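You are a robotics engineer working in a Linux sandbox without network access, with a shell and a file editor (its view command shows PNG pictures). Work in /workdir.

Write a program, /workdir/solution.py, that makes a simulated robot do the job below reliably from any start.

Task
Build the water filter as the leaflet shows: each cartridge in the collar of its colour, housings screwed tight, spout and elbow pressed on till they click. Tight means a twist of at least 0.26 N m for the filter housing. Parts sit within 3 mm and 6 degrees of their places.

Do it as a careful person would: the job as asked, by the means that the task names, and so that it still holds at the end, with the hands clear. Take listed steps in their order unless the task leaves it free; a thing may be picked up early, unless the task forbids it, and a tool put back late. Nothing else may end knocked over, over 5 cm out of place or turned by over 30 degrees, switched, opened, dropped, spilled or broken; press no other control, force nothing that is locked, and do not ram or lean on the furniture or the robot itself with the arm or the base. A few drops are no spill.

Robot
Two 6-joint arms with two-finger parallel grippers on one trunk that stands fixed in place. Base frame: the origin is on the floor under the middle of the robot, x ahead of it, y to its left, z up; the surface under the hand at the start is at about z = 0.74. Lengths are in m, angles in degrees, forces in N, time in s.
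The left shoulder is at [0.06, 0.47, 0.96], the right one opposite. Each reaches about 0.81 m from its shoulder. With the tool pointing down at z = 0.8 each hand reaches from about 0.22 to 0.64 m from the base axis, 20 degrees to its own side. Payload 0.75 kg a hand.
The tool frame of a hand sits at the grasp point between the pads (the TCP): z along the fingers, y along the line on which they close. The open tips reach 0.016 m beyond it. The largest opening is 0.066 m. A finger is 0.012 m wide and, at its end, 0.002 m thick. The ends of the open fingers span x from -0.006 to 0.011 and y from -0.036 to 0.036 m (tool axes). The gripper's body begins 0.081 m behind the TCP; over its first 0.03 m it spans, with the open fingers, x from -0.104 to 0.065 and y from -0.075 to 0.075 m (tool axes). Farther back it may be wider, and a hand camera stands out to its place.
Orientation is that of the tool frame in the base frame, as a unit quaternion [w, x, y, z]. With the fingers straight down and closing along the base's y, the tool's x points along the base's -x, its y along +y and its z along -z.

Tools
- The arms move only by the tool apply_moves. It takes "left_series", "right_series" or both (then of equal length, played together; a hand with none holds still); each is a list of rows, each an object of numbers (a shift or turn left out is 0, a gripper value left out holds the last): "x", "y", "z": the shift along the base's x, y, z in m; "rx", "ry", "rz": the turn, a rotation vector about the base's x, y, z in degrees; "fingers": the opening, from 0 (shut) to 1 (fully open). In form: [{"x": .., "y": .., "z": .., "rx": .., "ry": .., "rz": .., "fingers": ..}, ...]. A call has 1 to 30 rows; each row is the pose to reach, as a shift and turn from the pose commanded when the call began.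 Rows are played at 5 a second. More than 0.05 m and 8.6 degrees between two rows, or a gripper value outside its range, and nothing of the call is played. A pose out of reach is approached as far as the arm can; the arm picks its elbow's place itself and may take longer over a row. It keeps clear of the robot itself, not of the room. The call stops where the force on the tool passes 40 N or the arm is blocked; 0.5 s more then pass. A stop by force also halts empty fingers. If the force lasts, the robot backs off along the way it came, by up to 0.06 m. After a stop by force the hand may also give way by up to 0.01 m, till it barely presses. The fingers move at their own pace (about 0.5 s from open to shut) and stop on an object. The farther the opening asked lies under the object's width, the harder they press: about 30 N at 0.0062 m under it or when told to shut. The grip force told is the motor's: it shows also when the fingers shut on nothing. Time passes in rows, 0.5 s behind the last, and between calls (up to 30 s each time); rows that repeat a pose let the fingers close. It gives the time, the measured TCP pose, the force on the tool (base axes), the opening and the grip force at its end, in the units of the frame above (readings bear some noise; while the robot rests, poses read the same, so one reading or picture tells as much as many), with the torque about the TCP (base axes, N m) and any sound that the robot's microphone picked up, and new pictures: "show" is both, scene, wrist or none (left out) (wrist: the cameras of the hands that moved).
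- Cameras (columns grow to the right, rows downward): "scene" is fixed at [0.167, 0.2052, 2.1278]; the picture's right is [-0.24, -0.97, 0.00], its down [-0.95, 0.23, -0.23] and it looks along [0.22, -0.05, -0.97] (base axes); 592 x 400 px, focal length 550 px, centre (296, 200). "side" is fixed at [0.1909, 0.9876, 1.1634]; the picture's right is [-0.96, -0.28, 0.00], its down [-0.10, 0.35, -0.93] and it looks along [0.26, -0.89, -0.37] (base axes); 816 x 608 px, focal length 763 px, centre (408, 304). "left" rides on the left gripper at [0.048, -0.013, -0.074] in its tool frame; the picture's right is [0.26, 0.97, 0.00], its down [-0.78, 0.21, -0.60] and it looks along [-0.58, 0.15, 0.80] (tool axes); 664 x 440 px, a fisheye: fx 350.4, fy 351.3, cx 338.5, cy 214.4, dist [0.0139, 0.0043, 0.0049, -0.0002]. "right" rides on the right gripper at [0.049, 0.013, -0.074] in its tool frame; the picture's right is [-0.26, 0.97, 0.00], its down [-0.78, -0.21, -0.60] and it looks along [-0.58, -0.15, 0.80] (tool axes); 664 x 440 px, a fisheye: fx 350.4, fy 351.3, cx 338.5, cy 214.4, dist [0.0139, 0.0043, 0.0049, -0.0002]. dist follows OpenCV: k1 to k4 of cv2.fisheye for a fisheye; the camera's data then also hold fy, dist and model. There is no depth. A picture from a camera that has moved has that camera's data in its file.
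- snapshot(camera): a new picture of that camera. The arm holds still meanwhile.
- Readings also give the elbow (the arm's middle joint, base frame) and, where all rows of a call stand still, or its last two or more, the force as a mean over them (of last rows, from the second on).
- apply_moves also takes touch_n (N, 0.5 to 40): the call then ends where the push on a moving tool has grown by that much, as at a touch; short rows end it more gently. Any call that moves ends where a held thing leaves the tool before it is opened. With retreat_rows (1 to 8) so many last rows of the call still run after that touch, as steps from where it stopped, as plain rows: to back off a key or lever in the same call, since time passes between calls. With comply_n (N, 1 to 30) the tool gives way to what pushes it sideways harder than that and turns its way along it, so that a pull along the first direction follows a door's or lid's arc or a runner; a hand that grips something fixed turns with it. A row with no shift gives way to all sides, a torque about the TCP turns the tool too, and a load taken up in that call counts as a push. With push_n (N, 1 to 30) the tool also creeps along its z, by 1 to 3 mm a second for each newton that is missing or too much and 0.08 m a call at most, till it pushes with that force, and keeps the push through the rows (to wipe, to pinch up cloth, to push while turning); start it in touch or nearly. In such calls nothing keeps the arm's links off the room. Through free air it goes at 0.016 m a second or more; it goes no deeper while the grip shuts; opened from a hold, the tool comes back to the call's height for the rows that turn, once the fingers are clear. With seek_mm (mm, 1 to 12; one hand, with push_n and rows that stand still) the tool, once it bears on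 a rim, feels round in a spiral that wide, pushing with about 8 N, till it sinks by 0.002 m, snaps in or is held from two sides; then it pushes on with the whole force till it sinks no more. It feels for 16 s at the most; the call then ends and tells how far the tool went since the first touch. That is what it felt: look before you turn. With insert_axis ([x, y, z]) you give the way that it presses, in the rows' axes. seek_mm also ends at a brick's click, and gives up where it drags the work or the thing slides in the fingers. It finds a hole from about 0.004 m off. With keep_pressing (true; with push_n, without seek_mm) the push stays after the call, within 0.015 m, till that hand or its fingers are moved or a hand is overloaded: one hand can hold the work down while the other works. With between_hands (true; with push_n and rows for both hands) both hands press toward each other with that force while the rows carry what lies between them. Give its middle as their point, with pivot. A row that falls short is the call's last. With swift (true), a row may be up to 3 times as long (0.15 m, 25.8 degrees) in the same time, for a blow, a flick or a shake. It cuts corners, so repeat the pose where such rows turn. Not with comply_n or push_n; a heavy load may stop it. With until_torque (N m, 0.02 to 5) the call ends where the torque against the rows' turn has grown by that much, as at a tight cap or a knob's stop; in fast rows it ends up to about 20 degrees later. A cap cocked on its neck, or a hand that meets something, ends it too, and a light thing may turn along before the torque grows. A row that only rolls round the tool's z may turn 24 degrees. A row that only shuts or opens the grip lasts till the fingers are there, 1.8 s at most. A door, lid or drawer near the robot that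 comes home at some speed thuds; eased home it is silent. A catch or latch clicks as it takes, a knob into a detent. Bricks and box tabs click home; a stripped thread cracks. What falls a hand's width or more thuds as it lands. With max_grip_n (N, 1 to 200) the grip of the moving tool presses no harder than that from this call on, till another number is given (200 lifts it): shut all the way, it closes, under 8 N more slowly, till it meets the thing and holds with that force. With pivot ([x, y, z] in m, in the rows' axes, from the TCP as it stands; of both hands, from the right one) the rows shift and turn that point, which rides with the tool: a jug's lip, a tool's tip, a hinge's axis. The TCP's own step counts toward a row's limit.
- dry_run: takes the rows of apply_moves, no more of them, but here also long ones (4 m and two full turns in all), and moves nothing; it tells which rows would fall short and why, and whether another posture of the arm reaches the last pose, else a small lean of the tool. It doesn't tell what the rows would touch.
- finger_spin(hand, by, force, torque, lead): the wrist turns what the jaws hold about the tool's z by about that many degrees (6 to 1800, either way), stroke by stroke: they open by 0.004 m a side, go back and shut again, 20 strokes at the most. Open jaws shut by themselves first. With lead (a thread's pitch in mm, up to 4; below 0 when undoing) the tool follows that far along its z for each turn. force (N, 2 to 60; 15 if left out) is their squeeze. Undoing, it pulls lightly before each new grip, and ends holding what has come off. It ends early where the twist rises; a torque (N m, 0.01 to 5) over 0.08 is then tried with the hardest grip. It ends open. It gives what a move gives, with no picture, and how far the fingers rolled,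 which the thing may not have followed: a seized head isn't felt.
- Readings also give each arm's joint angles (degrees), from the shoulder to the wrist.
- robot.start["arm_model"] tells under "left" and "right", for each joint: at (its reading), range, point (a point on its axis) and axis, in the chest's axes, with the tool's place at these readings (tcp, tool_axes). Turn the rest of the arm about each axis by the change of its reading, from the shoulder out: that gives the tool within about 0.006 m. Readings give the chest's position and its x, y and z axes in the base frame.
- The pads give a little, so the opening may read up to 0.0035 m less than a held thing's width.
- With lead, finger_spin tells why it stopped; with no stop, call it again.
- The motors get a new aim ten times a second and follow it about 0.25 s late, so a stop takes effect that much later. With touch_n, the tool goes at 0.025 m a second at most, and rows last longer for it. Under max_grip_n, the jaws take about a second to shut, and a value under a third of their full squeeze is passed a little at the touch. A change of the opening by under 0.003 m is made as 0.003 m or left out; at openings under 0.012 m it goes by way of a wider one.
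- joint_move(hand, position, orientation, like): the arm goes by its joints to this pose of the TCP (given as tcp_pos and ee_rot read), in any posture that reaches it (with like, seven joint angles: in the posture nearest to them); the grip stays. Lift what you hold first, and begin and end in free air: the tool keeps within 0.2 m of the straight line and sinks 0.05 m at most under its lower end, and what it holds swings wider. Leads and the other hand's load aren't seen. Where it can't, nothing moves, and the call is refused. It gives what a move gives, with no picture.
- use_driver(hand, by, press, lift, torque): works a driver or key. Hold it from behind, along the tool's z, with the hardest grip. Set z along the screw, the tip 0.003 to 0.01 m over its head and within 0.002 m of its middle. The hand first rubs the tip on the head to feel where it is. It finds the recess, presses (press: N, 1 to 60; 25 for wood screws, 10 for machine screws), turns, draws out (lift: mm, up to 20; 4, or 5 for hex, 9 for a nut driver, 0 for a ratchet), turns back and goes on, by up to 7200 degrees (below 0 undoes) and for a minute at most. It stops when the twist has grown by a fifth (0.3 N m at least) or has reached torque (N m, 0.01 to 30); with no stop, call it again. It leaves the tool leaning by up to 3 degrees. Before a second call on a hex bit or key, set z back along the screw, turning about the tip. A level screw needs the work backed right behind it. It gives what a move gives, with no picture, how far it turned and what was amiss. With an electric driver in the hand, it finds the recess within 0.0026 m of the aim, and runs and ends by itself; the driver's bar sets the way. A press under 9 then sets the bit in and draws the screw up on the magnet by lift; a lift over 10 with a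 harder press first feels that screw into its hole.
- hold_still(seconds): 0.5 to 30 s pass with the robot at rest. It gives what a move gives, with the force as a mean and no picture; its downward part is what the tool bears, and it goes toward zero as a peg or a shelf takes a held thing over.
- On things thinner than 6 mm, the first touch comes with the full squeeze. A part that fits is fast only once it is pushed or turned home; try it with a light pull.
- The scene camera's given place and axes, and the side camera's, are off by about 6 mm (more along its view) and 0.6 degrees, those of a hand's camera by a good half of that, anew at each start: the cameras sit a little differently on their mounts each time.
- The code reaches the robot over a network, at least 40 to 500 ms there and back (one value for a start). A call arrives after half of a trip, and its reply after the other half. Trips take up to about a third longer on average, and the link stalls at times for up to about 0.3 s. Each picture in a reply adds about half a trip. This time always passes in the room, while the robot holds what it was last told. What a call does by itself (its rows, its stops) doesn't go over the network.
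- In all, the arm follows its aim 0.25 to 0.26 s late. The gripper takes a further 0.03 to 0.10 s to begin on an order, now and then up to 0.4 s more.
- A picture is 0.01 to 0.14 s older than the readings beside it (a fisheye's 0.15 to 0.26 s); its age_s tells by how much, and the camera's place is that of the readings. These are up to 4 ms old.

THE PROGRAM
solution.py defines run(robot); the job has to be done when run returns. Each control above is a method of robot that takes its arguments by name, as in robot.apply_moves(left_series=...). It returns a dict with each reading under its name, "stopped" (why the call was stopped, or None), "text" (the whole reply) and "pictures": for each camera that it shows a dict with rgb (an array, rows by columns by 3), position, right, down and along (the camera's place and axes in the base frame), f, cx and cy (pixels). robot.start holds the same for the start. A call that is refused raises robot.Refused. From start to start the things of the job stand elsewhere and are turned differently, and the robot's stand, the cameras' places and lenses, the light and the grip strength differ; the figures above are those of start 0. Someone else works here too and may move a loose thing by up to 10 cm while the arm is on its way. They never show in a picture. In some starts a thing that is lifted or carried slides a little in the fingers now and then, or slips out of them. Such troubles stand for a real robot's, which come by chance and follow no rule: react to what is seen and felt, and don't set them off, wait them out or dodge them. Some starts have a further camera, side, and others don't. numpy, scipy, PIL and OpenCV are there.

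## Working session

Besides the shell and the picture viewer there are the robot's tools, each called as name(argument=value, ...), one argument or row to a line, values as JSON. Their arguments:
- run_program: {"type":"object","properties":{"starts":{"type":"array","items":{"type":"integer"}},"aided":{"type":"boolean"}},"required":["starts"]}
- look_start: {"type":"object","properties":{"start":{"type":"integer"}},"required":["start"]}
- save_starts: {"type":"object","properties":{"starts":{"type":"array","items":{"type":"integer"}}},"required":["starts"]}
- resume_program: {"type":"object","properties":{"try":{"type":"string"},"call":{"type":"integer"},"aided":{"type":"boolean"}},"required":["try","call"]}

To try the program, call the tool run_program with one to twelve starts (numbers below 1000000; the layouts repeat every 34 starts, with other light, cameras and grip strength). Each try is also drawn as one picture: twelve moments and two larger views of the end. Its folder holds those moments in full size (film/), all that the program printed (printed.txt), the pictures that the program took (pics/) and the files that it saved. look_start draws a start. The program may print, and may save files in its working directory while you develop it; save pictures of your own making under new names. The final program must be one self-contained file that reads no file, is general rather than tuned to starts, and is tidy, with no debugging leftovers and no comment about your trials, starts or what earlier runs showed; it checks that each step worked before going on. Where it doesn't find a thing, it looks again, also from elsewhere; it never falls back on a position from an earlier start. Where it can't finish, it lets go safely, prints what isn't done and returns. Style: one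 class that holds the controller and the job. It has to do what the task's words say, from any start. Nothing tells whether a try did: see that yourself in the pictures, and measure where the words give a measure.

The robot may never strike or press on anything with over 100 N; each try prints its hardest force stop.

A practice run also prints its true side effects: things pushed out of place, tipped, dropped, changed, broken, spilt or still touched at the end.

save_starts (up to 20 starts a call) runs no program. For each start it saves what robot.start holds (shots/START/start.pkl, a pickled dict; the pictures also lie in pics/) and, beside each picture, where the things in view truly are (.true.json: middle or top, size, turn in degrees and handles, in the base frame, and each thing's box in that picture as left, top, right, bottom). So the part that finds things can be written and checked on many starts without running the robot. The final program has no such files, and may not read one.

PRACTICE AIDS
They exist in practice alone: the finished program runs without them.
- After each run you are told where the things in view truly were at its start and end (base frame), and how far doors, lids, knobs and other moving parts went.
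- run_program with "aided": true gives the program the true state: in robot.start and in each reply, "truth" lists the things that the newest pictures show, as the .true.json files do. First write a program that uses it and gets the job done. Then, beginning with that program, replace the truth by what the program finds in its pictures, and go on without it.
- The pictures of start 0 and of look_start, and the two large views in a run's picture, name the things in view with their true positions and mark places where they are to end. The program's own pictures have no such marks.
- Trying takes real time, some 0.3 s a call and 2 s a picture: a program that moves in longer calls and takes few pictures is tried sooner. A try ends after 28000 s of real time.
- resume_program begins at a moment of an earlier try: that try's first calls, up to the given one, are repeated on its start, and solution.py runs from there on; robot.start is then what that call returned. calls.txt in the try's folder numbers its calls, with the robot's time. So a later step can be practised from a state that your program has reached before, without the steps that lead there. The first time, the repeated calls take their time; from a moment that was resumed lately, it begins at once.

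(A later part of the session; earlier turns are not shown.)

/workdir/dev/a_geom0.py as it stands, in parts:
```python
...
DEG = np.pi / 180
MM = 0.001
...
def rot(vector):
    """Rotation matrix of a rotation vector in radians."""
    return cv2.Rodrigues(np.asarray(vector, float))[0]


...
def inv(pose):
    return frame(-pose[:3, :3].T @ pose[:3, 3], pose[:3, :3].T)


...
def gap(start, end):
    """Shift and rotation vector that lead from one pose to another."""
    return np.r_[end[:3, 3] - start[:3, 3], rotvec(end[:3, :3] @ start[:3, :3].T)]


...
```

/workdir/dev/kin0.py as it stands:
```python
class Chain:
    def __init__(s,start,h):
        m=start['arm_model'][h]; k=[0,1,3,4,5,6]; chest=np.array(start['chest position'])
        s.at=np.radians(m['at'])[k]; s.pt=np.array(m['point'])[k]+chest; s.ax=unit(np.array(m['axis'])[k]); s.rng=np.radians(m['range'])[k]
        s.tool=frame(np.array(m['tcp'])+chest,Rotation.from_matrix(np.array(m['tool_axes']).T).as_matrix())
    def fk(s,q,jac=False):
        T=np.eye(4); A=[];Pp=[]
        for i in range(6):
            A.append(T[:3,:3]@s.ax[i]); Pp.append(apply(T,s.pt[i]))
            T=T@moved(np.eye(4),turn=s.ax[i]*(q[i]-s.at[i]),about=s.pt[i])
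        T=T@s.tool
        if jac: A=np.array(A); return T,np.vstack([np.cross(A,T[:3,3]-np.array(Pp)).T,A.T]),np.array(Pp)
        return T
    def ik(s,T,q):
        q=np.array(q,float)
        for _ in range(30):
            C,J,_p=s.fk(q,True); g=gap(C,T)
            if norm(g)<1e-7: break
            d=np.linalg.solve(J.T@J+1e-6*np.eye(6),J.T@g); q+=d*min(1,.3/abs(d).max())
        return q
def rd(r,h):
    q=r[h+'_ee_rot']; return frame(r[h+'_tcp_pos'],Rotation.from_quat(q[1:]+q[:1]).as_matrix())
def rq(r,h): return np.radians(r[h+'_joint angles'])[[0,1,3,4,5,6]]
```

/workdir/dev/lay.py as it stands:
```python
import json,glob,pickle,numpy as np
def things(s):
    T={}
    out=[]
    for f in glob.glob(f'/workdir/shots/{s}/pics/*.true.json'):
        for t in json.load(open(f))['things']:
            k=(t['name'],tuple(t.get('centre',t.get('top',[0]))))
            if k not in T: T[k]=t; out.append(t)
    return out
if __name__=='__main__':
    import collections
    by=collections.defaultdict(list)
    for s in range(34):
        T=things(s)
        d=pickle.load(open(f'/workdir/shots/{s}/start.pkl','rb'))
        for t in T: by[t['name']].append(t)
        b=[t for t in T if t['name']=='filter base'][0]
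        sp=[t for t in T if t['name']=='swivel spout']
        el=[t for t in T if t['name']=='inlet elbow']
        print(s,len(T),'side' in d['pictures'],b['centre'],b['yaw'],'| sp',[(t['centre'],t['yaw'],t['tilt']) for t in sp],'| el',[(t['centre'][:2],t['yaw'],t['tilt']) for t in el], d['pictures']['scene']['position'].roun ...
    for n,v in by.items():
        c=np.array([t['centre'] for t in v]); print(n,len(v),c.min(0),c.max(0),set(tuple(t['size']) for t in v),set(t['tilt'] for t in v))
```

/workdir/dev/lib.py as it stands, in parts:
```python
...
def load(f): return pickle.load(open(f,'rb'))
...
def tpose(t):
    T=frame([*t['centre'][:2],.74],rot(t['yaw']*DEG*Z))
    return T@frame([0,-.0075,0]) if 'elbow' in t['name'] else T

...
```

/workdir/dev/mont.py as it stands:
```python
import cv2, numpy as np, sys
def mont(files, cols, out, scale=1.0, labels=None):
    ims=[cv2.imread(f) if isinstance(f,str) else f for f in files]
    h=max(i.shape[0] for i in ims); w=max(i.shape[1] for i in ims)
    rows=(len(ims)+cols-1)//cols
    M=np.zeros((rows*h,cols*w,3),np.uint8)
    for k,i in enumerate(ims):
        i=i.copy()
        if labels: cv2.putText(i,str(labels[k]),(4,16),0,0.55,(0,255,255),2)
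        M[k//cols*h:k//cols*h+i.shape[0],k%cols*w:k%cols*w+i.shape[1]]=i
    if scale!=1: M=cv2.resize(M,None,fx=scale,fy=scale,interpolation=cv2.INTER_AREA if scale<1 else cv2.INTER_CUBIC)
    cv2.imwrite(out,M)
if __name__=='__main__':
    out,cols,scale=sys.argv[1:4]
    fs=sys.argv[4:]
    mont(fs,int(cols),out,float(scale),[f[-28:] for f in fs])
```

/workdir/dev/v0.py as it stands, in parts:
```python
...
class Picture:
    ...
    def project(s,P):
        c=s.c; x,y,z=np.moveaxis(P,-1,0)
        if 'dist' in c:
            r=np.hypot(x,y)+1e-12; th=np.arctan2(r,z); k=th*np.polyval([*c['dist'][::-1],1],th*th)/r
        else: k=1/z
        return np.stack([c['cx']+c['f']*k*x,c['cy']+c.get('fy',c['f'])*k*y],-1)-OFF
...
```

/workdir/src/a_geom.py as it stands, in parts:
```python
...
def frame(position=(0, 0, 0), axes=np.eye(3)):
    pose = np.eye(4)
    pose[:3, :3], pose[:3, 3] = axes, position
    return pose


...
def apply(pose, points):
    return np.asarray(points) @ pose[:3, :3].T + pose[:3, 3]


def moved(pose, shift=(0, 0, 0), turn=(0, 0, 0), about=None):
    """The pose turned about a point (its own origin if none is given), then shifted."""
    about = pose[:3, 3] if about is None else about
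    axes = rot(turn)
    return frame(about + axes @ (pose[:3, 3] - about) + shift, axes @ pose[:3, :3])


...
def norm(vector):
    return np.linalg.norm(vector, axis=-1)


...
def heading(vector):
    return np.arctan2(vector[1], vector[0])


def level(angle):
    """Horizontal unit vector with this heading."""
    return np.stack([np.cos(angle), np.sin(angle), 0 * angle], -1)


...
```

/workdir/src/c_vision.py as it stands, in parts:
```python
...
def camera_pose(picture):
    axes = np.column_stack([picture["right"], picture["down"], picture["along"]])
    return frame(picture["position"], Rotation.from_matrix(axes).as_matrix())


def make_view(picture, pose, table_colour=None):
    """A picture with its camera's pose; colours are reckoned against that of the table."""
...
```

```bash
cd /workdir && cat runs/005_start2/printed.txt | cut -c1-170 | head -85; python3 -c "
import pickle
L=pickle.load(open('runs/005_start2/log.pkl','rb'))
for i in (0,1,31,32,34,36): print(L[i][2]['text'][:900],'\n--')
"
```

```text
[-0.0006 -0.0001 -0.      0.0016 -0.0001 -0.0014]
[ 0.0001 -0.0002 -0.0002 -0.0002  0.0009  0.0014]
 0.0 [-0.24  0.58  0.45  0.81  0.61  0.11] [-0.1  -0.33 -0.59  0.57  0.09 -0.22] 3.0
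 0.0 [-0.26  0.63  0.51  0.84  0.73  0.08] [-0.09 -0.3  -0.54  0.57  0.12 -0.22] 4.1
 0.5 [-0.21  0.56  0.4   1.18  0.6  -0.17] [-0.05  0.13 -0.2   0.88  0.39 -0.22] 5.3
 1.0 [0.32 0.61 0.49 1.72 1.2  0.37] [0.56 0.65 0.38 1.21 1.04 0.24] 6.4
 1.5 [0.72 0.82 0.79 2.3  1.59 0.54] [1.18 0.92 0.45 1.55 1.18 1.37] 7.6
 2.0 [1.3  1.44 1.56 2.66 2.45 1.06] [1.58 1.5  1.   2.2  1.58 1.69] 8.8
 2.5 [1.82 1.77 1.78 3.15 2.65 1.6 ] [2.17 1.9  1.52 2.49 2.18 2.14] 9.9
 3.0 [2.28 2.48 2.57 3.67 3.53 2.09] [2.5  2.51 2.02 3.26 2.69 2.36] 11.1
 3.0 [2.3  2.53 2.65 3.67 3.55 2.12] [2.55 2.54 2.08 3.26 2.72 2.41] 12.2
 3.0 [2.32 2.48 2.63 3.64 3.47 2.02] [2.55 2.48 2.03 3.26 2.73 2.41] 13.3
 2.5 [2.35 2.56 2.76 3.64 3.51 2.07] [2.55 2.67 2.39 3.05 2.75 2.46] 14.6
 2.0 [1.79 2.53 2.61 3.19 2.84 1.68] [2.01 2.53 2.19 2.69 2.12 1.95] 15.6
 1.5 [1.33 2.32 2.19 2.62 2.45 1.21] [1.72 2.56 1.93 1.95 1.71 1.63] 16.8
 1.0 [0.93 1.55 1.3  2.09 1.43 0.78] [1.08 2.03 1.2  1.5  0.98 1.04] 17.9
 0.5 [0.49 1.4  1.27 1.64 1.32 0.44] [0.66 1.53 0.83 0.96 0.62 0.82] 19.0
 0.0 [-0.24  0.84  0.82  1.27  1.07 -0.21] [ 0.11  1.02  0.27  0.52  0.02 -0.12] 20.2
-0.5 [-0.69  0.39  0.41  0.63  0.57 -1.11] [-0.45  0.52 -0.18  0.15 -0.39 -0.51] 21.3
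-1.0 [-1.15 -0.28 -0.29  0.28 -0.31 -1.49] [-1.04 -0.04 -0.88 -0.15 -1.15 -1.05] 22.5
-1.5 [-1.58 -0.87 -0.83 -0.42 -0.68 -1.76] [-1.43 -0.33 -0.95 -0.77 -1.15 -1.69] 23.6
-2.0 [-2.19 -1.26 -1.36 -0.75 -1.23 -2.4 ] [-1.98 -0.86 -1.66 -1.11 -1.81 -2.19] 24.7
-2.0 [-2.17 -1.35 -1.46 -0.89 -1.32 -2.47] [-2.   -0.9  -1.72 -1.11 -1.83 -2.2 ] 25.8
 4.0 [3.46 3.41 3.48 4.59 4.13 3.11] [3.82 3.38 2.86 4.27 3.5  3.58] 27.3
 4.0 [3.45 3.53 3.6  4.74 4.19 3.32] [3.83 3.42 2.94 4.27 3.54 3.59] 28.4
 4.0 [3.42 3.45 3.52 4.81 4.04 3.27] [3.85 3.46 3.02 4.27 3.58 3.61] 29.6
-2.0 [-2.4  -1.31 -1.31 -0.52 -1.18 -2.31] [-2.03 -0.8  -1.35 -1.17 -1.65 -1.76] 30.9
-2.0 [-2.41 -1.33 -1.36 -0.86 -1.13 -2.72] [-2.05 -0.86 -1.47 -1.16 -1.72 -1.89] 32.1
-2.0 [-2.4  -1.35 -1.39 -0.86 -1.14 -2.71] [-2.06 -0.89 -1.52 -1.16 -1.73 -1.89] 33.2
 0.0 [-0.5  -0.72 -0.67  0.54  0.27 -0.77] [-0.35 -0.5  -0.81  0.41 -0.26 -0.45] 34.4
 0.0 [-0.5  -0.54 -0.42  0.57  0.45 -0.66] [-0.3  -0.28 -0.52  0.36 -0.04 -0.28] 35.6
[-0.54 -0.48 -0.19  0.77  0.45 -0.85] [-0.21 -0.22 -0.35  0.36 -0.19 -0.19]
left 0 None [-0.42 -0.88  1.33  1.3  -0.32 -1.44] [-0.04  0.02  0.01 -0.01 -0.02  0.12]
left 1 None [-0.22 -0.66  1.41 -0.34 -0.59 -0.07] [ 0.03  0.03 -0.04 -0.07  0.15  0.05]
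left 2 None [ 0.6   0.27 -0.11 -0.67  0.7   0.35] [-0.02  0.03 -0.01  0.14  0.08 -0.14]
left 3 None [ 0.71 -0.43  0.7  -1.5   0.19  1.32] [-0.04  0.03  0.02  0.07  0.04  0.01]
left 4 None [ 1.06  0.24 -0.39 -3.47 -0.02  3.92] [ 0.   -0.05  0.03  0.05 -0.12  0.02]
left 5 None [ 0.78  0.31 -0.64 -4.04  2.22  4.19] [-0.01 -0.04  0.01 -0.01 -0.07 -0.07]
left 6 None [ 0.68 -0.18  0.11 -1.89  0.77  1.77] [ 0.02 -0.08  0.06  0.05  0.01  0.01]
left 7 None [ 0.8   0.57 -0.32 -2.   -0.1   2.54] [-0.03  0.07 -0.12  0.02  0.06 -0.02]
left 8 None [ 0.39 -0.17 -0.16 -0.98  1.39  0.32] [ 0.05  0.    0.07 -0.06  0.01  0.14]
left 9 None [ 0.78  0.2  -0.11 -1.08  0.35  1.38] [ 0.06 -0.01 -0.05  0.01  0.02  0.01]
left 10 None [-0.04 -0.85  1.21 -0.25 -0.16  0.71] [ 0.05  0.01  0.02 -0.08  0.04  0.11]
left 11 None [-0.14 -0.26  0.52  0.69  0.21 -0.14] [ 0.03 -0.04  0.04 -0.02 -0.02 -0.01]
left 12 None [-0.47  1.54 -1.73  1.1   2.41 -0.36] [-0.04 -0.02  0.04  0.03 -0.04 -0.09]
left 13 None [-0.07  2.06 -2.38  0.88  3.44 -0.25] [ 0.02 -0.04 -0.01 -0.01  0.01 -0.02]
left 14 None [-0.21  1.56 -2.45  0.33  3.52  0.33] [ 0.08  0.08 -0.23 -0.05  0.16  0.05]
left 15 None [ 0.58  1.53 -2.23 -2.53  2.96  2.68] [ 0.05 -0.05  0.04 -0.06 -0.03  0.02]
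left 16 None [ 0.26  2.09 -3.74 -0.22  4.42 -0.09] [ 0.06 -0.04  0.03 -0.03 -0.08 -0.02]
left 17 None [ 0.47  1.69 -2.38 -3.18  3.37  3.4 ] [ 0.03  0.07 -0.09 -0.06  0.09  0.09]
left 18 None [ 0.48  0.89 -1.67 -0.91  3.25  0.95] [-0.01 -0.06  0.05 -0.   -0.02 -0.03]
left 19 None [ 0.28  1.44 -2.14 -1.16  3.51  0.74] [ 0.03 -0.05 -0.01 -0.06  0.02  0.1 ]
left 20 None [-0.52  0.48 -0.85  1.42  2.66 -1.43] [-0.04  0.09 -0.06  0.01  0.02  0.04]
left 21 None [-0.29  1.39 -0.87  1.14  1.73 -1.12] [ 0.   -0.04  0.01 -0.   -0.04  0.01]
right 0 None [-0.6  -0.04  0.92  0.74 -0.02 -0.32] [-0.01 -0.06  0.04  0.03 -0.02 -0.05]
right 1 None [-0.35  1.51 -1.07  1.14  1.92 -0.89] [ 0.03 -0.    0.05 -0.02 -0.15 -0.02]
right 2 None [-0.78  0.19 -0.67  3.36  2.12 -3.74] [ 0.03 -0.    0.04  0.04  0.05  0.03]
right 3 None [-0.2  -0.03 -1.45  5.2   2.89 -5.36] [-0.03 -0.03  0.1   0.22 -0.13 -0.21]
right 4 None [-0.23  0.74 -1.3   1.19  3.26 -0.74] [-0.05  0.05 -0.03  0.08  0.01 -0.03]
right 5 None [-0.04  0.66 -2.28 -0.44  3.59  0.86] [-0.01 -0.02 -0.07 -0.02  0.06  0.11]
right 6 None [ 0.    2.09 -1.84 -2.51  3.23  2.54] [-0.07 -0.1   0.16  0.19 -0.12 -0.21]
right 7 None [-0.02  2.06 -3.48  0.32  4.14 -0.39] [ 0.02 -0.05  0.19 -0.01 -0.2   0.1 ]
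right 8 None [-0.25  2.68 -2.83 -0.3   3.9   0.48] [ 0.05  0.05 -0.01 -0.09  0.03  0.07]
right 9 None [-0.67  1.7  -1.44  3.34  1.86 -3.72] [-0.04 -0.07 -0.03  0.07  0.02 -0.07]
right 10 None [-0.74 -0.76  1.11  1.82 -0.92 -2.51] [-0.06  0.01  0.07 -0.01 -0.05 -0.03]
right 11 None [-0.34  1.06  0.1   1.25 -0.24 -1.7 ] [ 0.    0.    0.1   0.11 -0.14 -0.06]
right 12 None [ 0.03  1.11 -0.22  0.4   0.24 -0.81] [-0.01  0.02 -0.09 -0.06  0.14  0.13]
right 13 None [ 0.19 -0.44  1.68 -1.17 -0.57  0.61] [ 0.   -0.04  0.09 -0.02 -0.03  0.06]
right 14 None [ 0.59  0.1   0.75 -1.89  0.82  1.37] [-0.06 -0.04  0.04  0.02 -0.1  -0.08]
right 15 None [ 0.57  0.4  -0.11 -1.62  2.02  1.43] [-0.08 -0.01  0.12  0.14 -0.1  -0.1 ]
right 16 None [ 0.33  1.71 -0.66 -2.26  0.68  2.25] [ 0.01  0.02 -0.03  0.04 -0.    0.06]
right 17 None [ 0.34  1.5  -0.9  -3.68  1.25  3.46] [-0.02  0.01 -0.03 -0.01  0.02  0.01]
right 18 None [ 0.39 -0.3   0.86 -2.25  0.06  2.4 ] [-0.02  0.    0.03  0.05  0.05 -0.04]
right 19 None [ 0.15  1.3   1.05 -1.46 -0.44  1.57] [-0.02  0.01  0.02  0.02 -0.02  0.02]
right 20 None [ 0.11  0.06  0.52 -0.82  0.29  0.96] [-0.05  0.12 -0.18  0.09  0.23 -0.04]
right 21 None [ 0.03 -0.5   1.73  0.45 -1.24 -0.27] [-0.01 -0.02  0.1   0.1  -0.1  -0.09]
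1 0.0659 0.0659 0.0
0.7 0.046 0.046 0.1
0.4 0.026 0.026 0.1
0.15 0.0101 0.0101 0.1
0 0.0 0.0 25.8
clock: 1.9
left_tcp_pos: [0.4198, 0.2989, 0.9783]
left_ee_rot: [-0.008, 0.169, 0.985, -0.005]
left_contact_force: [7.9, -3.9, 1.9]
left_moment: [0.08, 0.08, 0.11]
left_grip_width: 0.0659
left_grip_force: 0.1
left_joint angles: [25.1, 9.6, 0.0, 93.4, 0.8, 77.8, 5.3]
left_elbow: [0.1589, 0.4241, 1.2461]
right_tcp_pos: [0.4164, -0.2004, 0.9792]
right_ee_rot: [-0.005, -0.174, 0.985, 0.003]
right_contact_force: [-8.2, -5.7, -2.6]
right_moment: [-0.02, 0.0, -0.05]
right_grip_width: 0.0659
right_grip_force: 0.0
right_joint angles: [36.9, 18.6, 0.0, 80.3, 0.5, 81.5, 16.8]
right_elbow: [0.1818, -0.3791, 1.2251]
left joints allow a turn about the tool's z of: [180.0, -170.0]
right joints allow a turn about the tool's z of: [150.0, -190.0]
chest position: [0.0, 0.0001, 0.96]
chest axes: [[1.0, 0.0, 0.0], [0.0, 1.0, 0.0], [0.0, 0.0, 1.0]] 
--
clock: 3.0
left_tcp_pos: [0.4197, 0.2989, 0.9783]
left_ee_rot: [-0.008, 0.169, 0.985, -0.005]
left_contact_force: [7.6, -3.5, 1.9]
left_mean force: [7.63, -4.21, 1.26]
left_moment: [0.09, 0.05, 0.08]
left_grip_width: 0.0659
left_grip_force: 0.0
left_joint angles: [25.1, 9.6, 0.0, 93.4, 0.8, 77.8, 5.3]
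left_elbow: [0.1589, 0.4241, 1.2461]
right_tcp_pos: [0.4169, -0.2008, 0.9795]
right_ee_rot: [-0.005, -0.174, 0.985, 0.003]
right_contact_force: [-7.1, -4.9, -1.4]
right_mean force: [-7.86, -4.55, -2.15]
right_moment: [-0.13, 0.04, -0.12]
right_grip_width: 0.0659
right_grip_force: 0.0
right_joint angles: [36.8, 18.6, 0.0, 80.3, 0.6, 81.5, 16.6]
right_elbow: [0.1818, -0.3791, 1.2251]
left joints allow a turn about the tool's z of: [180.0, -170.0]
right joints allow a turn about the tool's z of: [150.0, -190.0]
chest position: [0.0, 0.0001, 0.96]
chest axes: [[1.0, 0.0, 0.0], [0.0, 1.0, 0.0],  
--
clock: 49.0
left_tcp_pos: [0.4182, 0.302, 0.9825]
left_ee_rot: [-0.003, 0.175, 0.985, -0.006]
left_contact_force: [-3.1, 1.6, -1.1]
left_moment: [-0.01, -0.05, -0.06]
left_grip_width: 0.0659
left_grip_force: 0.2
left_joint angles: [24.8, 8.6, 0.0, 94.0, 0.7, 77.6, 4.5]
left_elbow: [0.1539, 0.4269, 1.248]
right_tcp_pos: [0.3012, -0.4666, 1.0053]
right_ee_rot: [0.003, 0.0, 1.0, 0.006]
right_contact_force: [5.4, 0.4, 2.5]
right_moment: [0.03, -0.09, -0.09]
right_grip_width: 0.0659
right_grip_force: 0.0
right_joint angles: [0.2, -21.5, 0.0, 122.3, 0.7, 79.0, 0.1]
right_elbow: [0.0051, -0.47, 1.261]
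right joints allow a turn about the tool's z of: [170.0, -170.0]
chest position: [0.0, 0.0001, 0.96]
chest axes: [[1.0, 0.0, 0.0], [0.0, 1.0, 0.0], [0.0, 0.0, 1.0]] 
--
clock: 51.3
left_tcp_pos: [0.3863, 0.1055, 0.9064]
left_ee_rot: [0.174, 0.36, 0.913, 0.076]
left_contact_force: [-5.4, 8.1, -0.1]
left_mean force: [-5.01, 7.35, 0.39]
left_moment: [0.12, 0.12, 0.0]
left_grip_width: 0.0659
left_grip_force: 0.0
left_joint angles: [55.6, 22.8, 0.0, 91.1, -22.3, 56.1, 23.3]
left_elbow: [0.1569, 0.3288, 1.213]
right_tcp_pos: [0.2998, -0.4671, 1.0049]
right_ee_rot: [0.001, 0.0, 1.0, 0.007]
right_contact_force: [4.6, 1.4, 0.8]
right_mean force: [4.12, 1.55, 0.99]
right_moment: [-0.07, -0.08, -0.08]
right_grip_width: 0.0659
right_grip_force: 0.0
right_joint angles: [0.0, -21.6, 0.0, 122.4, 0.8, 79.2, -0.2]
right_elbow: [0.0051, -0.47, 1.261]
left joints allow a turn about the tool's z of: [190.0, -150.0]
chest position: [0.0, 0.0001, 0.96]
chest axes: [[1.0, 0.0, 0.0], [0.0, 1.0, 0.0], [0.0, 0.0, 1.0]] 
--
clock: 54.6
left_tcp_pos: [0.3587, 0.0653, 0.9323]
left_ee_rot: [0.165, 0.028, 0.986, -0.021]
left_contact_force: [-4.2, 7.1, -1.7]
left_mean force: [-4.09, 8.0, -1.44]
left_moment: [-0.05, -0.04, -0.14]
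left_grip_width: 0.0659
left_grip_force: 0.1
left_joint angles: [59.3, 23.2, 0.0, 84.5, -16.7, 60.8, 62.7]
left_elbow: [0.1481, 0.3209, 1.212]
right_tcp_pos: [0.2995, -0.4672, 1.0048]
right_ee_rot: [0.001, 0.0, 1.0, 0.007]
right_contact_force: [3.5, 2.2, 1.3]
right_mean force: [3.24, 1.41, 0.55]
right_moment: [-0.05, -0.03, -0.06]
right_grip_width: 0.0659
right_grip_force: 0.0
right_joint angles: [0.0, -21.7, 0.0, 122.5, 0.9, 79.2, -0.2]
right_elbow: [0.0051, -0.47, 1.261]
left joints allow a turn about the tool's z of: [230.0, -110.0]
chest position: [0.0, 0.0001, 0.96]
chest axes: [[1.0, 0.0, 0.0], [0.0, 1.0, 0.0], [0.0, 0.0, 1.0]] 
--
clock: 57.8
left_tcp_pos: [0.3419, 0.1251, 0.9237]
left_ee_rot: [0.167, -0.268, 0.92, -0.233]
left_contact_force: [5.2, -7.7, -0.9]
left_mean force: [4.72, -7.01, -1.34]
left_moment: [0.15, 0.08, -0.02]
left_grip_width: 0.0659
left_grip_force: 0.0
left_joint angles: [54.8, 5.3, 0.0, 117.5, -20.7, 26.4, 103.3]
left_elbow: [0.11, 0.3992, 1.253]
right_tcp_pos: [0.2994, -0.4672, 1.0047]
right_ee_rot: [0.001, 0.0, 1.0, 0.008]
right_contact_force: [3.2, 0.9, 0.4]
right_mean force: [3.26, 0.73, 0.72]
right_moment: [-0.05, -0.05, -0.06]
right_grip_width: 0.0659
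right_grip_force: 0.0
right_joint angles: [-0.1, -21.7, 0.0, 122.5, 0.9, 79.2, -0.2]
right_elbow: [0.0051, -0.47, 1.261]
left joints allow a turn about the tool's z of: [280.0, -70.0]
chest position: [0.0, 0.0001, 0.96]
chest axes: [[1.0, 0.0, 0.0], [0.0, 1.0, 0.0], [0.0, 0.0, 1.0]] 
--
```

```bash
cd /workdir && cat > dev/t11.py <<'EOF'
exec(open('/workdir/dev/lib.py').read()); exec(open('/workdir/dev/kin0.py').read())
for d in ('runs/005_start2/','runs/005_start7/','runs/005_start10/'):
  st=load(d+'start.pkl'); L=load(d+'log.pkl')
  for h in('left','right'):
    ch=Chain(st,h); S=[];T=[]
    for name,kw,r,t in L[1:22]:
        q=ch.ik(rd(r,h),rq(r,h)); c=ch.ik(r['cmd'][h],q); J=ch.fk(q,True)[1]
        S.append((c-q)/DEG); T.append(J.T@np.r_[r[h+'_contact_force'],r[h+'_moment']])
    S=np.array(S);T=np.array(T)
    print(d[9:],h,'corr',np.array([np.corrcoef(S[:,i],T[:,i])[0,1] for i in range(6)]),'Nm/deg',np.array([np.polyfit(S[:,i],T[:,i],1)[0] for i in range(6)]),'tau',T.min(0),T.max(0))
    T=[];D=[];qp=None
    for name,kw,r,t in L[31:]:
        if name=='apply_moves' and h+'_series' in kw and 'cmd' in r:
            q=ch.ik(rd(r,h),rq(r,h)); J=ch.fk(q,True)[1]; tau=J.T@np.r_[r[h+'_contact_force'],r[h+'_moment']]
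            if qp is not None and d[-2]=='2' and h=='left': print('   ',(q-qp)/DEG,tau,gap(r['cmd'][h],ch.fk(q-tau/[4,2.2,2.2,9,9,9]*DEG))/UNITS)
            qp=q
EOF
python3 dev/t11.py
```

```text
start2/ left corr [-0.65  0.85 -0.93 -0.91  0.6  -0.83] Nm/deg [-0.78  0.59 -4.37 -1.21  3.1  -0.25] tau [-0.44 -0.52 -3.26 -0.53 -2.08 -0.14] [0.73 0.8  3.37 0.44 1.91 0.13]
    [ 3.77  0.41 -6.65  5.53  4.87 39.34] [-0.28  1.02  2.8   0.16  1.57 -0.12] [ 2.87 -0.97  9.95 -1.32 -1.12 -0.21]
    [ -4.55 -17.91  33.03  -3.79 -34.47  40.41] [ 0.4   0.23 -2.57 -0.15 -1.31 -0.05] [-6.43  5.56 -8.92  1.9   0.72 -0.32]
    [-13.62  17.01 -31.47  34.24  30.36  -4.84] [ 0.91  0.68  3.03 -0.07  1.87 -0.06] [ 2.18 -2.    9.64  0.04 -1.57  0.32]
    [-14.96 -16.38  26.81  17.08 -17.96  -7.3 ] [-0.04  0.14 -2.7   0.4  -1.43  0.04] [ -8.34   2.02 -10.11   2.32   1.61   0.44]
    [ 17.99  -4.09   9.38 -41.56 -13.46  58.02] [-0.21  0.29 -2.37 -0.11 -1.2  -0.  ] [-5.97  6.84 -7.42  2.83  1.    0.75]
    [-12.17  19.66 -38.75  29.06  36.28 -27.62] [ 0.79  0.9   3.25 -0.22  1.99 -0.  ] [ 3.26 -1.1  11.2   0.61 -1.47  0.52]
    [ -5.55  -1.35  11.62  26.47  -7.95 -33.33] [-0.64  0.39 -2.46  0.48 -1.68  0.03] [ -9.13  -0.26 -11.63   2.18   1.96   0.03]
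    [ 38.49 -10.97   8.79 -75.78   1.65  55.26] [-0.46 -0.65  0.07 -0.07  0.32 -0.01] [-1.01  1.98  0.78  1.34 -0.57  0.01]
    [-15.4  -11.02   9.48  26.07  -9.18 -57.92] [ 0.39  0.35 -1.61  0.11 -1.2   0.05] [-4.48  2.15 -4.57  1.14  0.31  0.22]
    [ 13.9   16.03  -7.13 -29.19  -2.18  -2.9 ] [-0.96  0.65  2.71  0.49  1.38  0.17] [-0.22 -2.81  9.95 -1.55 -0.7   0.09]
    [-20.12  11.44 -36.78  32.67  38.44 -81.52] [0.3  1.03 3.71 0.18 2.56 0.11] [ 2.88 -3.3  12.64 -1.82 -0.98  0.11]
    [-18.17  -4.58  12.79  14.44  -8.21 -60.98] [-0.17 -0.37 -2.25  0.15 -1.64  0.11] [-5.19  1.73 -9.68  0.43  3.62 -0.21]
    [ -0.34  -0.02   0.36  -2.24  -3.35 -36.73] [-0.44  0.02 -2.61  0.18 -1.93  0.12] [ -8.2   -0.51 -11.19   0.98   4.4   -0.72]
    [ 11.16   9.92 -22.32  -9.44  13.75 -15.23] [-0.3   0.92  3.57 -0.02  2.73  0.1 ] [ 3.11 -2.15 11.26 -0.13  0.45  0.4 ]
    [-17.34 -22.03  40.87  24.7  -29.09 -51.43] [-0.64  0.25 -2.26  0.15 -1.56  0.05] [-6.72 -0.09 -9.01  2.3   3.44 -0.62]
    [ 25.42  39.31 -58.01 -27.78  33.45  26.06] [-0.05  1.96  4.19  0.06  3.46 -0.11] [ 2.38 -4.94 17.91 -0.11 -0.45 -0.23]
    [-15.03 -29.69  52.48  29.37 -38.93 -29.58] [-0.78  0.71 -2.48  0.18 -1.86  0.05] [ -8.38   1.97 -10.52   3.1    3.41  -0.63]
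    [ -2.95   5.57 -17.65 -11.44  20.39  18.28] [ 0.59  1.11  3.42 -0.19  2.12 -0.08] [ 2.36 -2.56 12.78  0.61  0.03 -0.45]
    [ -2.76 -23.09  31.14   1.05 -23.16  13.63] [-0.35  0.33 -2.16  0.09 -1.38 -0.04] [-6.62 -0.06 -7.75  1.85  3.33 -1.16]
    [ 17.33  26.84 -29.15 -16.74  11.8   56.94] [-0.49  0.57  3.07 -0.19  2.03 -0.06] [ 1.66 -2.15  8.99 -0.49  0.97 -0.53]
    [-10.06  -1.73   2.47  10.99   8.14  22.08] [ 0.07  0.16 -3.17  0.11 -2.52 -0.14] [ -9.88   4.15 -13.98   0.94   3.72  -0.77]
    [  4.07 -37.4   30.8  -10.83  10.16  90.49] [-0.53 -0.17 -2.35 -0.35 -1.52 -0.08] [-2.96  2.86 -1.94 -0.09  0.87 -0.11]
    [-35.14 -10.43   9.18   0.6    1.69 -35.01] [ 0.07 -0.14 -2.45  0.09 -1.57  0.06] [-5.59 -1.84 -0.65 -1.14  1.12  0.25]
    [ 25.07  32.48 -21.18  -0.05 -10.76   5.19] [-0.29  0.3   2.53 -0.19  1.68  0.04] [ 0.64  0.41  7.88 -1.44 -0.6   0.47]
start2/ right corr [-0.64  0.92 -0.96 -0.75  0.63 -0.8 ] Nm/deg [-0.6   0.79 -5.35 -0.7   6.18 -0.3 ] tau [-0.26 -0.74 -3.72 -0.31 -2.53 -0.14] [0.67 1.09 3.57 0.38 2.3  0.14]
start7/ left corr [-0.61  0.2  -0.93 -0.8   0.81 -0.84] Nm/deg [-0.62  0.16 -5.08 -0.98  4.88 -0.33] tau [-0.42 -1.04 -2.99 -0.44 -2.05 -0.15] [0.7  0.66 2.97 0.44 1.8  0.17]
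start7/ right corr [-0.65  0.36 -0.88 -0.7   0.55 -0.67] Nm/deg [-0.59  0.37 -5.15 -0.71  3.38 -0.25] tau [-0.45 -1.42 -3.4  -0.41 -2.46 -0.13] [0.54 1.03 3.45 0.37 2.15 0.13]
start10/ left corr [-0.58  0.84 -0.97 -0.81  0.61 -0.64] Nm/deg [-0.58  0.77 -5.33 -0.92  4.91 -0.29] tau [-0.44 -0.61 -3.3  -0.47 -2.19 -0.14] [0.5  1.09 3.44 0.42 1.92 0.17]
start10/ right corr [-0.48  0.9  -0.9  -0.82 -0.29 -0.67] Nm/deg [-0.73  1.02 -8.03 -0.8  -3.72 -0.22] tau [-0.89 -0.61 -3.68 -0.53 -2.5  -0.13] [0.64 1.22 3.65 0.34 2.24 0.12]
```

```bash
cd /workdir && python3 dev/t5.py; cat > dev/t12.py <<'EOF'
exec(open('/workdir/dev/lib.py').read())
d=load('shots/0/start.pkl'); print({k:v for k,v in d['pictures']['left'].items() if k!='rgb'}); print(d['pictures']['left']['right'].tolist(),d['pictures']['left']['position'].tolist())
S={'L':np.array([.06,.47]),'R':np.array([.06,-.47])}
for s in range(34):
    T=things(s); b=tpose([t for t in T if t['name']=='filter base'][0]); o=''
    for x in(-.143,-.082,0,.082,.143):
        p=apply(b,[x,0,0])[:2]; o+=' %3d/%3d'%tuple(norm(p-S[h])*1000 for h in'LR')
    sp=[t for t in T if 'spout' in t['name'] and 'swivel' in t['name']][0]; p=np.array(sp['centre'][:2])
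    a=(sp['yaw'])
    print(s,o,' sp %3d/%3d'%tuple(norm(p-S[h])*1000 for h in'LR'),' hs',' '.join('%3d/%3d'%tuple(norm(np.array(t['centre'][:2])-S[h])*1000 for h in'LR') for t in T if t['name']=='filter housing'))
EOF
python3 dev/t12.py
```

```text
start2/ left rms [0.59 0.46 0.47 0.13 0.17 0.05] d [-0.54 -0.   -0.3   1.17  0.34  1.3 ] m [ 3.66  0.82 -1.73 -0.4  -0.37 -0.03] c [ 0.  0. -0. -0.] s [-1.53  0.19 -0.19  2.14  0.06]
start2/ left rms [0.6  0.43 0.42 0.11 0.16 0.05] d [-0.54  0.01 -1.43  1.18  0.41  1.27] m [ 3.6   0.9  -2.42 -0.41 -0.36 -0.03] c [-0.    0.31 -0.36 -0.42] s [-1.59  0.11 -0.11  2.97  0.05]
start2/ right rms [0.28 0.31 0.53 0.1  0.13 0.05] d [ 0.8   0.07 -0.29 -1.57 -0.68 -3.35] m [-1.18  1.38  5.71 -0.02 -0.   -0.05] c [ 0.  0. -0.  0.] s [-1.6   0.06  0.11  1.55 -0.19]
start2/ right rms [0.23 0.29 0.45 0.11 0.14 0.05] d [ 0.78  0.01 -1.54 -1.54 -0.68 -3.4 ] m [-1.11  1.4   5.62 -0.02  0.01 -0.05] c [ 0.01  0.35 -0.08 -0.1 ] s [-1.59  0.01  0.03  1.47 -0.18]
start7/ left rms [0.82 0.45 0.6  0.14 0.19 0.06] d [-0.36  0.22 -0.25  0.19  1.64 -1.03] m [-0.35 -0.25 -5.12 -0.29 -0.23  0.02] c [-0.  0. -0. -0.] s [-1.17 -1.89  0.36  0.44  0.73]
start7/ left rms [0.93 0.45 0.54 0.14 0.19 0.05] d [-0.45  0.77 -0.85  0.17  1.68 -1.02] m [-0.52 -0.14 -5.17 -0.28 -0.22  0.02] c [-0.05  0.11 -0.4  -0.34] s [-1.2  -0.55  0.27 -0.01  0.82]
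start7/ right rms [0.48 0.47 0.8  0.21 0.17 0.08] d [-0.73 -0.17 -0.14  1.76  1.05  1.43] m [ 3.46  0.96 -4.26 -0.08 -0.68  0.01] c [ 0.  0. -0.  0.] s [-1.4  -0.03 -0.    1.06 -0.47]
start7/ right rms [0.48 0.42 0.75 0.2  0.18 0.08] d [-0.74 -0.   -1.71  1.78  1.09  1.37] m [ 3.38  0.93 -4.31 -0.08 -0.68  0.02] c [-0.02  0.42 -0.31 -0.25] s [-1.55 -0.06 -0.06  1.1  -0.45]
start10/ left rms [1.02 0.31 0.65 0.13 0.24 0.09] d [-1.43  0.28 -0.47  2.19  2.27 -1.18] m [ 8.61 -0.29 -5.93 -0.27 -0.27  0.01] c [-0.  0. -0.  0.] s [-1.44 -0.54  0.35 -0.83  1.07]
start10/ left rms [1.05 0.3  0.56 0.12 0.23 0.08] d [-1.43  0.74 -1.36  2.15  2.29 -1.11] m [ 8.49 -0.3  -6.56 -0.25 -0.25  0.01] c [-0.05  0.21 -0.68 -0.19] s [-1.54 -0.22  0.15 -0.52  1.13]
start10/ right rms [0.74 0.61 0.58 0.22 0.31 0.07] d [-2.08  0.03 -0.06  4.45  1.12 -0.97] m [ 1.19  0.77 -1.08 -0.31 -0.31 -0.02] c [ 0.  0. -0. -0.] s [-2.07 -0.03 -0.    1.12 -0.21]
start10/ right rms [0.81 0.68 0.6  0.11 0.16 0.07] d [-2.05  0.12 -0.86  4.43  1.35 -0.91] m [ 1.26  0.73 -3.91 -0.33 -0.3  -0.02] c [ 0.01  0.13 -1.54 -0.45] s [-2.1  -0.04 -0.02  3.95 -0.23]
{'position': array([0.29, 0.1 , 1.06]), 'right': array([-0.25,  0.97,  0.02]), 'down': array([0.79, 0.19, 0.59]), 'along': array([ 0.57,  0.16, -0.81]), 'f': 350.4, 'cx': 338.5, 'cy': 214.4, 'fy': 351.3, 'dist': array([ 0.01,  0.  ,  0.  , -0.  ]), 'model': 'fisheye', 'age_s': 0.217}
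[-0.2515, 0.9676, 0.0214] [0.2858, 0.1012, 1.0647]
0  473/890 498/838 540/770 591/704 633/658  sp 416/720  hs 639/865 727/734 836/669
1  412/756 454/703 517/633 584/566 636/519  sp 745/416  hs 629/662 892/559 775/605
2  452/818 487/766 541/699 601/635 649/590  sp 723/433  hs 576/856 718/742 850/573
3  438/862 460/805 500/731 550/658 591/605  sp 758/566  hs 623/820 853/557 829/685
4  448/822 481/769 532/700 591/634 638/587  sp 734/498  hs 857/594 651/862 791/687
5  413/879 439/826 485/755 539/687 584/638  sp 617/514  hs 578/872 657/767 710/657
6  493/847 523/796 570/729 625/666 670/622  sp 811/592  hs 479/996 887/729 767/708
7  448/822 481/769 532/700 591/634 638/587  sp 756/652  hs 639/773 720/728 842/703
8  405/868 428/811 471/737 522/664 566/611  sp 742/575  hs 605/775 658/682 788/646
9  439/879 463/825 505/753 556/684 599/634  sp 794/622  hs 641/784 707/730 681/420
10  475/779 511/727 567/659 629/595 678/551  sp 749/405  hs 657/764 727/690 808/607
11  463/812 493/757 542/686 598/617 643/568  sp 520/578  hs 666/746 613/827 811/698
12  455/717 501/666 568/602 639/542 693/502  sp 810/400  hs 710/686 788/589 909/525
13  448/822 481/769 532/700 591/634 638/587  sp 832/636  hs 611/809 697/695 798/489
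14  434/755 474/701 534/631 599/564 650/517  sp 731/369  hs 716/600 785/540 814/416
15  393/892 421/839 469/771 526/705 572/659  sp 658/584  hs 612/823 624/459 780/634
16  387/793 419/736 472/660 533/585 581/531  sp 734/409  hs 588/759 719/659 805/625
17  422/906 443/851 483/779 532/709 573/659  sp 589/554  hs 783/579 693/771 720/674
18  487/780 526/731 586/668 650/610 700/570  sp 843/464  hs 625/848 656/756 877/709
19  452/831 483/778 532/708 589/641 635/593  sp 689/475  hs 465/606 733/694 889/614
20  463/820 495/767 545/698 603/632 649/585  sp 743/455  hs 673/775 457/590 759/696
21  456/826 488/772 538/703 595/636 641/589  sp 850/660  hs 628/755 756/411 835/587
22  494/726 534/674 595/607 659/544 710/500  sp 838/539  hs 680/662 887/457 933/685
23  447/802 482/749 536/680 597/614 645/567  sp 610/830  hs 642/714 778/703 845/568
24  405/822 436/767 487/694 545/623 592/572  sp 722/379  hs 566/773 651/700 755/640
25  522/898 546/847 588/781 638/719 678/676  sp 740/464  hs 768/842 782/745 869/645
26  462/897 489/846 533/780 586/716 630/672  sp 765/503  hs 648/850 739/754 846/649
27  438/811 475/759 531/692 593/628 642/584  sp 671/432  hs 689/763 750/716 823/623
28  505/796 540/744 592/678 651/615 698/572  sp 728/698  hs 915/663 852/742 864/504
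29  414/840 447/788 500/719 560/653 608/607  sp 728/452  hs 622/768 716/697 853/567
30  469/792 501/737 552/666 610/597 656/549  sp 874/588  hs 702/753 748/675 782/381
31  427/867 454/813 500/742 555/674 599/625  sp 701/621  hs 605/770 674/725 782/561
32  392/851 422/797 472/725 531/656 578/606  sp 641/475  hs 404/950 782/609 611/440
33  459/847 488/794 535/724 590/658 634/610  sp 830/619  hs 671/766 746/713 714/381
```

```bash
cd /workdir && cat > src/d_arm.py <<'EOF'


# ---------------------------------------------------------------- the arms

SIDES = {"left": 1, "right": -1}
UPPER_ARM, FOREARM, HAND = 0.3059, 0.3, 0.1997
STRETCH = 0.597                                         # the farthest that a wrist is taken from its shoulder
FLANGE = rot(90 * DEG * Y)
# Joints: azimuth, lean of the upper arm, elbow, twist of the forearm, wrist pitch, roll.
JOINT_RANGE = DEG * np.array([[-100, -60, -84, -120, 14, -165], [100, 78, 65, 120, 118, 165]])
SLACK = DEG * np.array([0.22, 0.6, 0.48, 0.2, 0.15, 0.2])    # how far each joint trails its command
# What an arm may be off by: six joint zeros, the sag of three joints, and the place of its camera.
ERROR_SPREAD = np.r_[DEG * np.array([1.5, 0.5, 0.7, 2.5, 2, 2.5, 0.4, 0.4, 0.4]), [3.5 * MM] * 3, [0.35 * DEG] * 3]


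def shoulder(arm):
    return np.array([0.06, 0.47 * SIDES[arm.hand], 0.96])


def forward(arm, joints):
    """Pose of the tool for these joint angles."""
    azimuth, lean, bend, twist, pitch, roll = joints
    upper = rot(azimuth * Z) @ rot(lean * Y)
    fore = upper @ rot(bend * Y)
    axes = fore @ rot(twist * X) @ rot(pitch * Y) @ rot(roll * X) @ FLANGE
    return frame(shoulder(arm) + UPPER_ARM * upper[:, 2] + FOREARM * fore[:, 0] + HAND * axes[:, 2], axes)


def wrist_of(arm, poses):
    return poses[..., :3, 3] - HAND * poses[..., :3, 2] - shoulder(arm)


def backward(arm, poses):
    """Joint angles, elbow up, for one pose of the tool or for many."""
    wrist = wrist_of(arm, poses)
    span = norm(wrist)
    at_elbow = np.arccos(np.clip((UPPER_ARM ** 2 + FOREARM ** 2 - span ** 2) / (2 * UPPER_ARM * FOREARM), -1, 1))
    at_shoulder = np.arctan2(FOREARM * np.sin(at_elbow), UPPER_ARM - FOREARM * np.cos(at_elbow))
    azimuth, lean, bend = heading(wrist.T), np.arccos(wrist[..., 2] / span) - at_shoulder, np.pi / 2 - at_elbow
    fore = Rotation.from_euler("ZY", np.stack([azimuth, lean + bend], -1))
    hand = (fore.inv() * Rotation.from_matrix(poses[..., :3, :3] @ FLANGE.T)).as_matrix()
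    return np.stack([azimuth, lean, bend, np.arctan2(hand[..., 1, 0], -hand[..., 2, 0]),
                     np.arccos(hand[..., 0, 0].clip(-1, 1)), np.arctan2(hand[..., 0, 1], hand[..., 0, 2])], -1)


def reaches(arm, poses):
    joints = backward(arm, poses)
    return (norm(wrist_of(arm, poses)) <= STRETCH) & ((joints > JOINT_RANGE[0]) & (joints < JOINT_RANGE[1])).all(-1)


def joint_errors(errors, joints):
    """By how much the true joint angles exceed those that are read."""
    _, lean, bend, twist, pitch, _ = joints
    hand = np.cos(lean + bend) * np.cos(pitch) * np.cos(twist) - np.sin(lean + bend) * np.sin(pitch)
    return errors[:6] + [0, errors[6] * np.sin(lean), errors[7] * hand, 0, errors[8] * hand, 0]


def tool_pose(arm, read, errors):
    return forward(arm, read + joint_errors(errors, read))


def camera_mount(arm, errors):
    return moved(arm.mount, errors[9:12], errors[12:])


def pointing(yaw, tilt):
    """Axes of a tool that closes level and leans by the tilt from straight down toward the yaw."""
    return rot(yaw * Z) @ rot((np.pi - tilt) * Y)


def raised(arm, pose, height):
    """The pose lifted to a height, and drawn in toward the shoulder where the arm would be too short."""
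    pose = moved(pose, max(height - pose[2, 3], 0) * Z)
    wrist = wrist_of(arm, pose)
    excess = norm(wrist[:2]) - np.sqrt(STRETCH ** 2 - wrist[2] ** 2)
    return moved(pose, -max(excess, 0) * level(heading(wrist)))


def line(start, end, step=0.03, turn=6 * DEG):
    """Poses along the straight way to the end."""
    way = gap(start, end)
    count = int(max(norm(way[:3]) / step, norm(way[3:]) / turn)) + 1
    return [moved(start, way[:3] * k / count, way[3:] * k / count) for k in range(1, count + 1)]


def hand_points(opening):
    """Points on the skin of a hand, in the tool frame."""
    share = np.linspace(0, 1, 7)[:, None, None] ** 1.5
    wedge = FINGER_PIECES[0, :4] * (1 - share) + FINGER_PIECES[0, 4:] * share
    finger = np.vstack([*wedge, *(wedge[:, :2] + wedge[:, 2:]) / 2, FINGER_PIECES[1]]) + Y * opening / 2
    body = [*itertools.product((-30, 0, 30), range(-75, 76, 25), (-78, -110)),
            *itertools.product((48, 67), (-28, 0, 28), (-70, -100)),
            *itertools.product((-112, -90, -60), (-25, 0, 25), (-80, -115)),
            *itertools.product((-45, 0, 45), (-40, 0, 40), (-150, -200))]
    return np.vstack([finger, finger * [1, -1, 1], MM * np.array(body)])
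EOF
cat > dev/t13.py <<'EOF'
exec(open('/workdir/dev/lib.py').read()); exec(open('/workdir/dev/kin0.py').read())
ims=[]
for s in (1,5,9,14):
    d=load(f'shots/{s}/start.pkl')
    for h in SIDES:
        arm=SimpleNamespace(hand=h); T=rd(d,h); j=backward(arm,T); print(j/DEG,rq(d,h)/DEG,gap(forward(arm,j),T)/UNITS)
    for cam,z in(('side',2.2),('scene',4)):
        c=d['pictures'][cam]; v=make_view(c,camera_pose(c)); u=project(v,apply(rd(d,'left'),hand_points(.066)))
        im=cv2.resize((255*(c['rgb'][...,::-1]/255.)**.55).astype(np.uint8),None,fx=z,fy=z,interpolation=cv2.INTER_CUBIC)
        for p in u: cv2.circle(im,tuple((p*z).round().astype(int).tolist()),1,(0,255,0),-1)
        c=u.mean(0)*z; ims.append(cv2.warpAffine(im,np.float32([[1,0,200-c[0]],[0,1,230-c[1]]]),(400,420)))
mont(ims,4,'dev/a.png')
EOF
python3 dev/t13.py
```

```text
[-51.18  24.45 -21.15   0.02  88.01 -50.96] [51.2 13.2 80.   0.  88.1 50.9] [ 0.  0.  0. -0.  0. -0.]
[ 50.92  22.47 -16.55  -0.05  85.23  50.58] [50.9 11.2 84.6  0.  85.3 50.6] [0. 0. 0. 0. 0. 0.]
[-50.42  20.37 -26.16   0.04  97.1  -50.19] [50.4  9.2 75.   0.  97.1 50.1] [-0. -0.  0.  0.  0.  0.]
[ 53.28  33.73 -34.81  -0.07  92.32  52.82] [53.3 22.6 66.3  0.  92.4 52.9] [ 0.  0. -0. -0.  0. -0.]
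[-51.11  23.61 -25.27   0.11  92.89 -50.88] [51.1 12.4 75.9  0.  92.9 50.8] [0. 0. 0. 0. 0. 0.]
[ 52.29  29.7  -21.82  -0.09  83.35  52.07] [52.3 18.5 79.4  0.  83.4 52. ] [ 0. -0.  0. -0. -0. -0.]
[-52.21  29.66 -32.93  -0.    94.58 -52.09] [52.2 18.4 68.3  0.  94.6 52. ] [ 0. -0.  0.  0.  0.  0.]
[ 50.58  19.93 -17.08  -0.05  88.29  50.24] [50.5  8.7 84.1  0.  88.3 50.1] [ 0.  0.  0. -0.  0. -0.]
```

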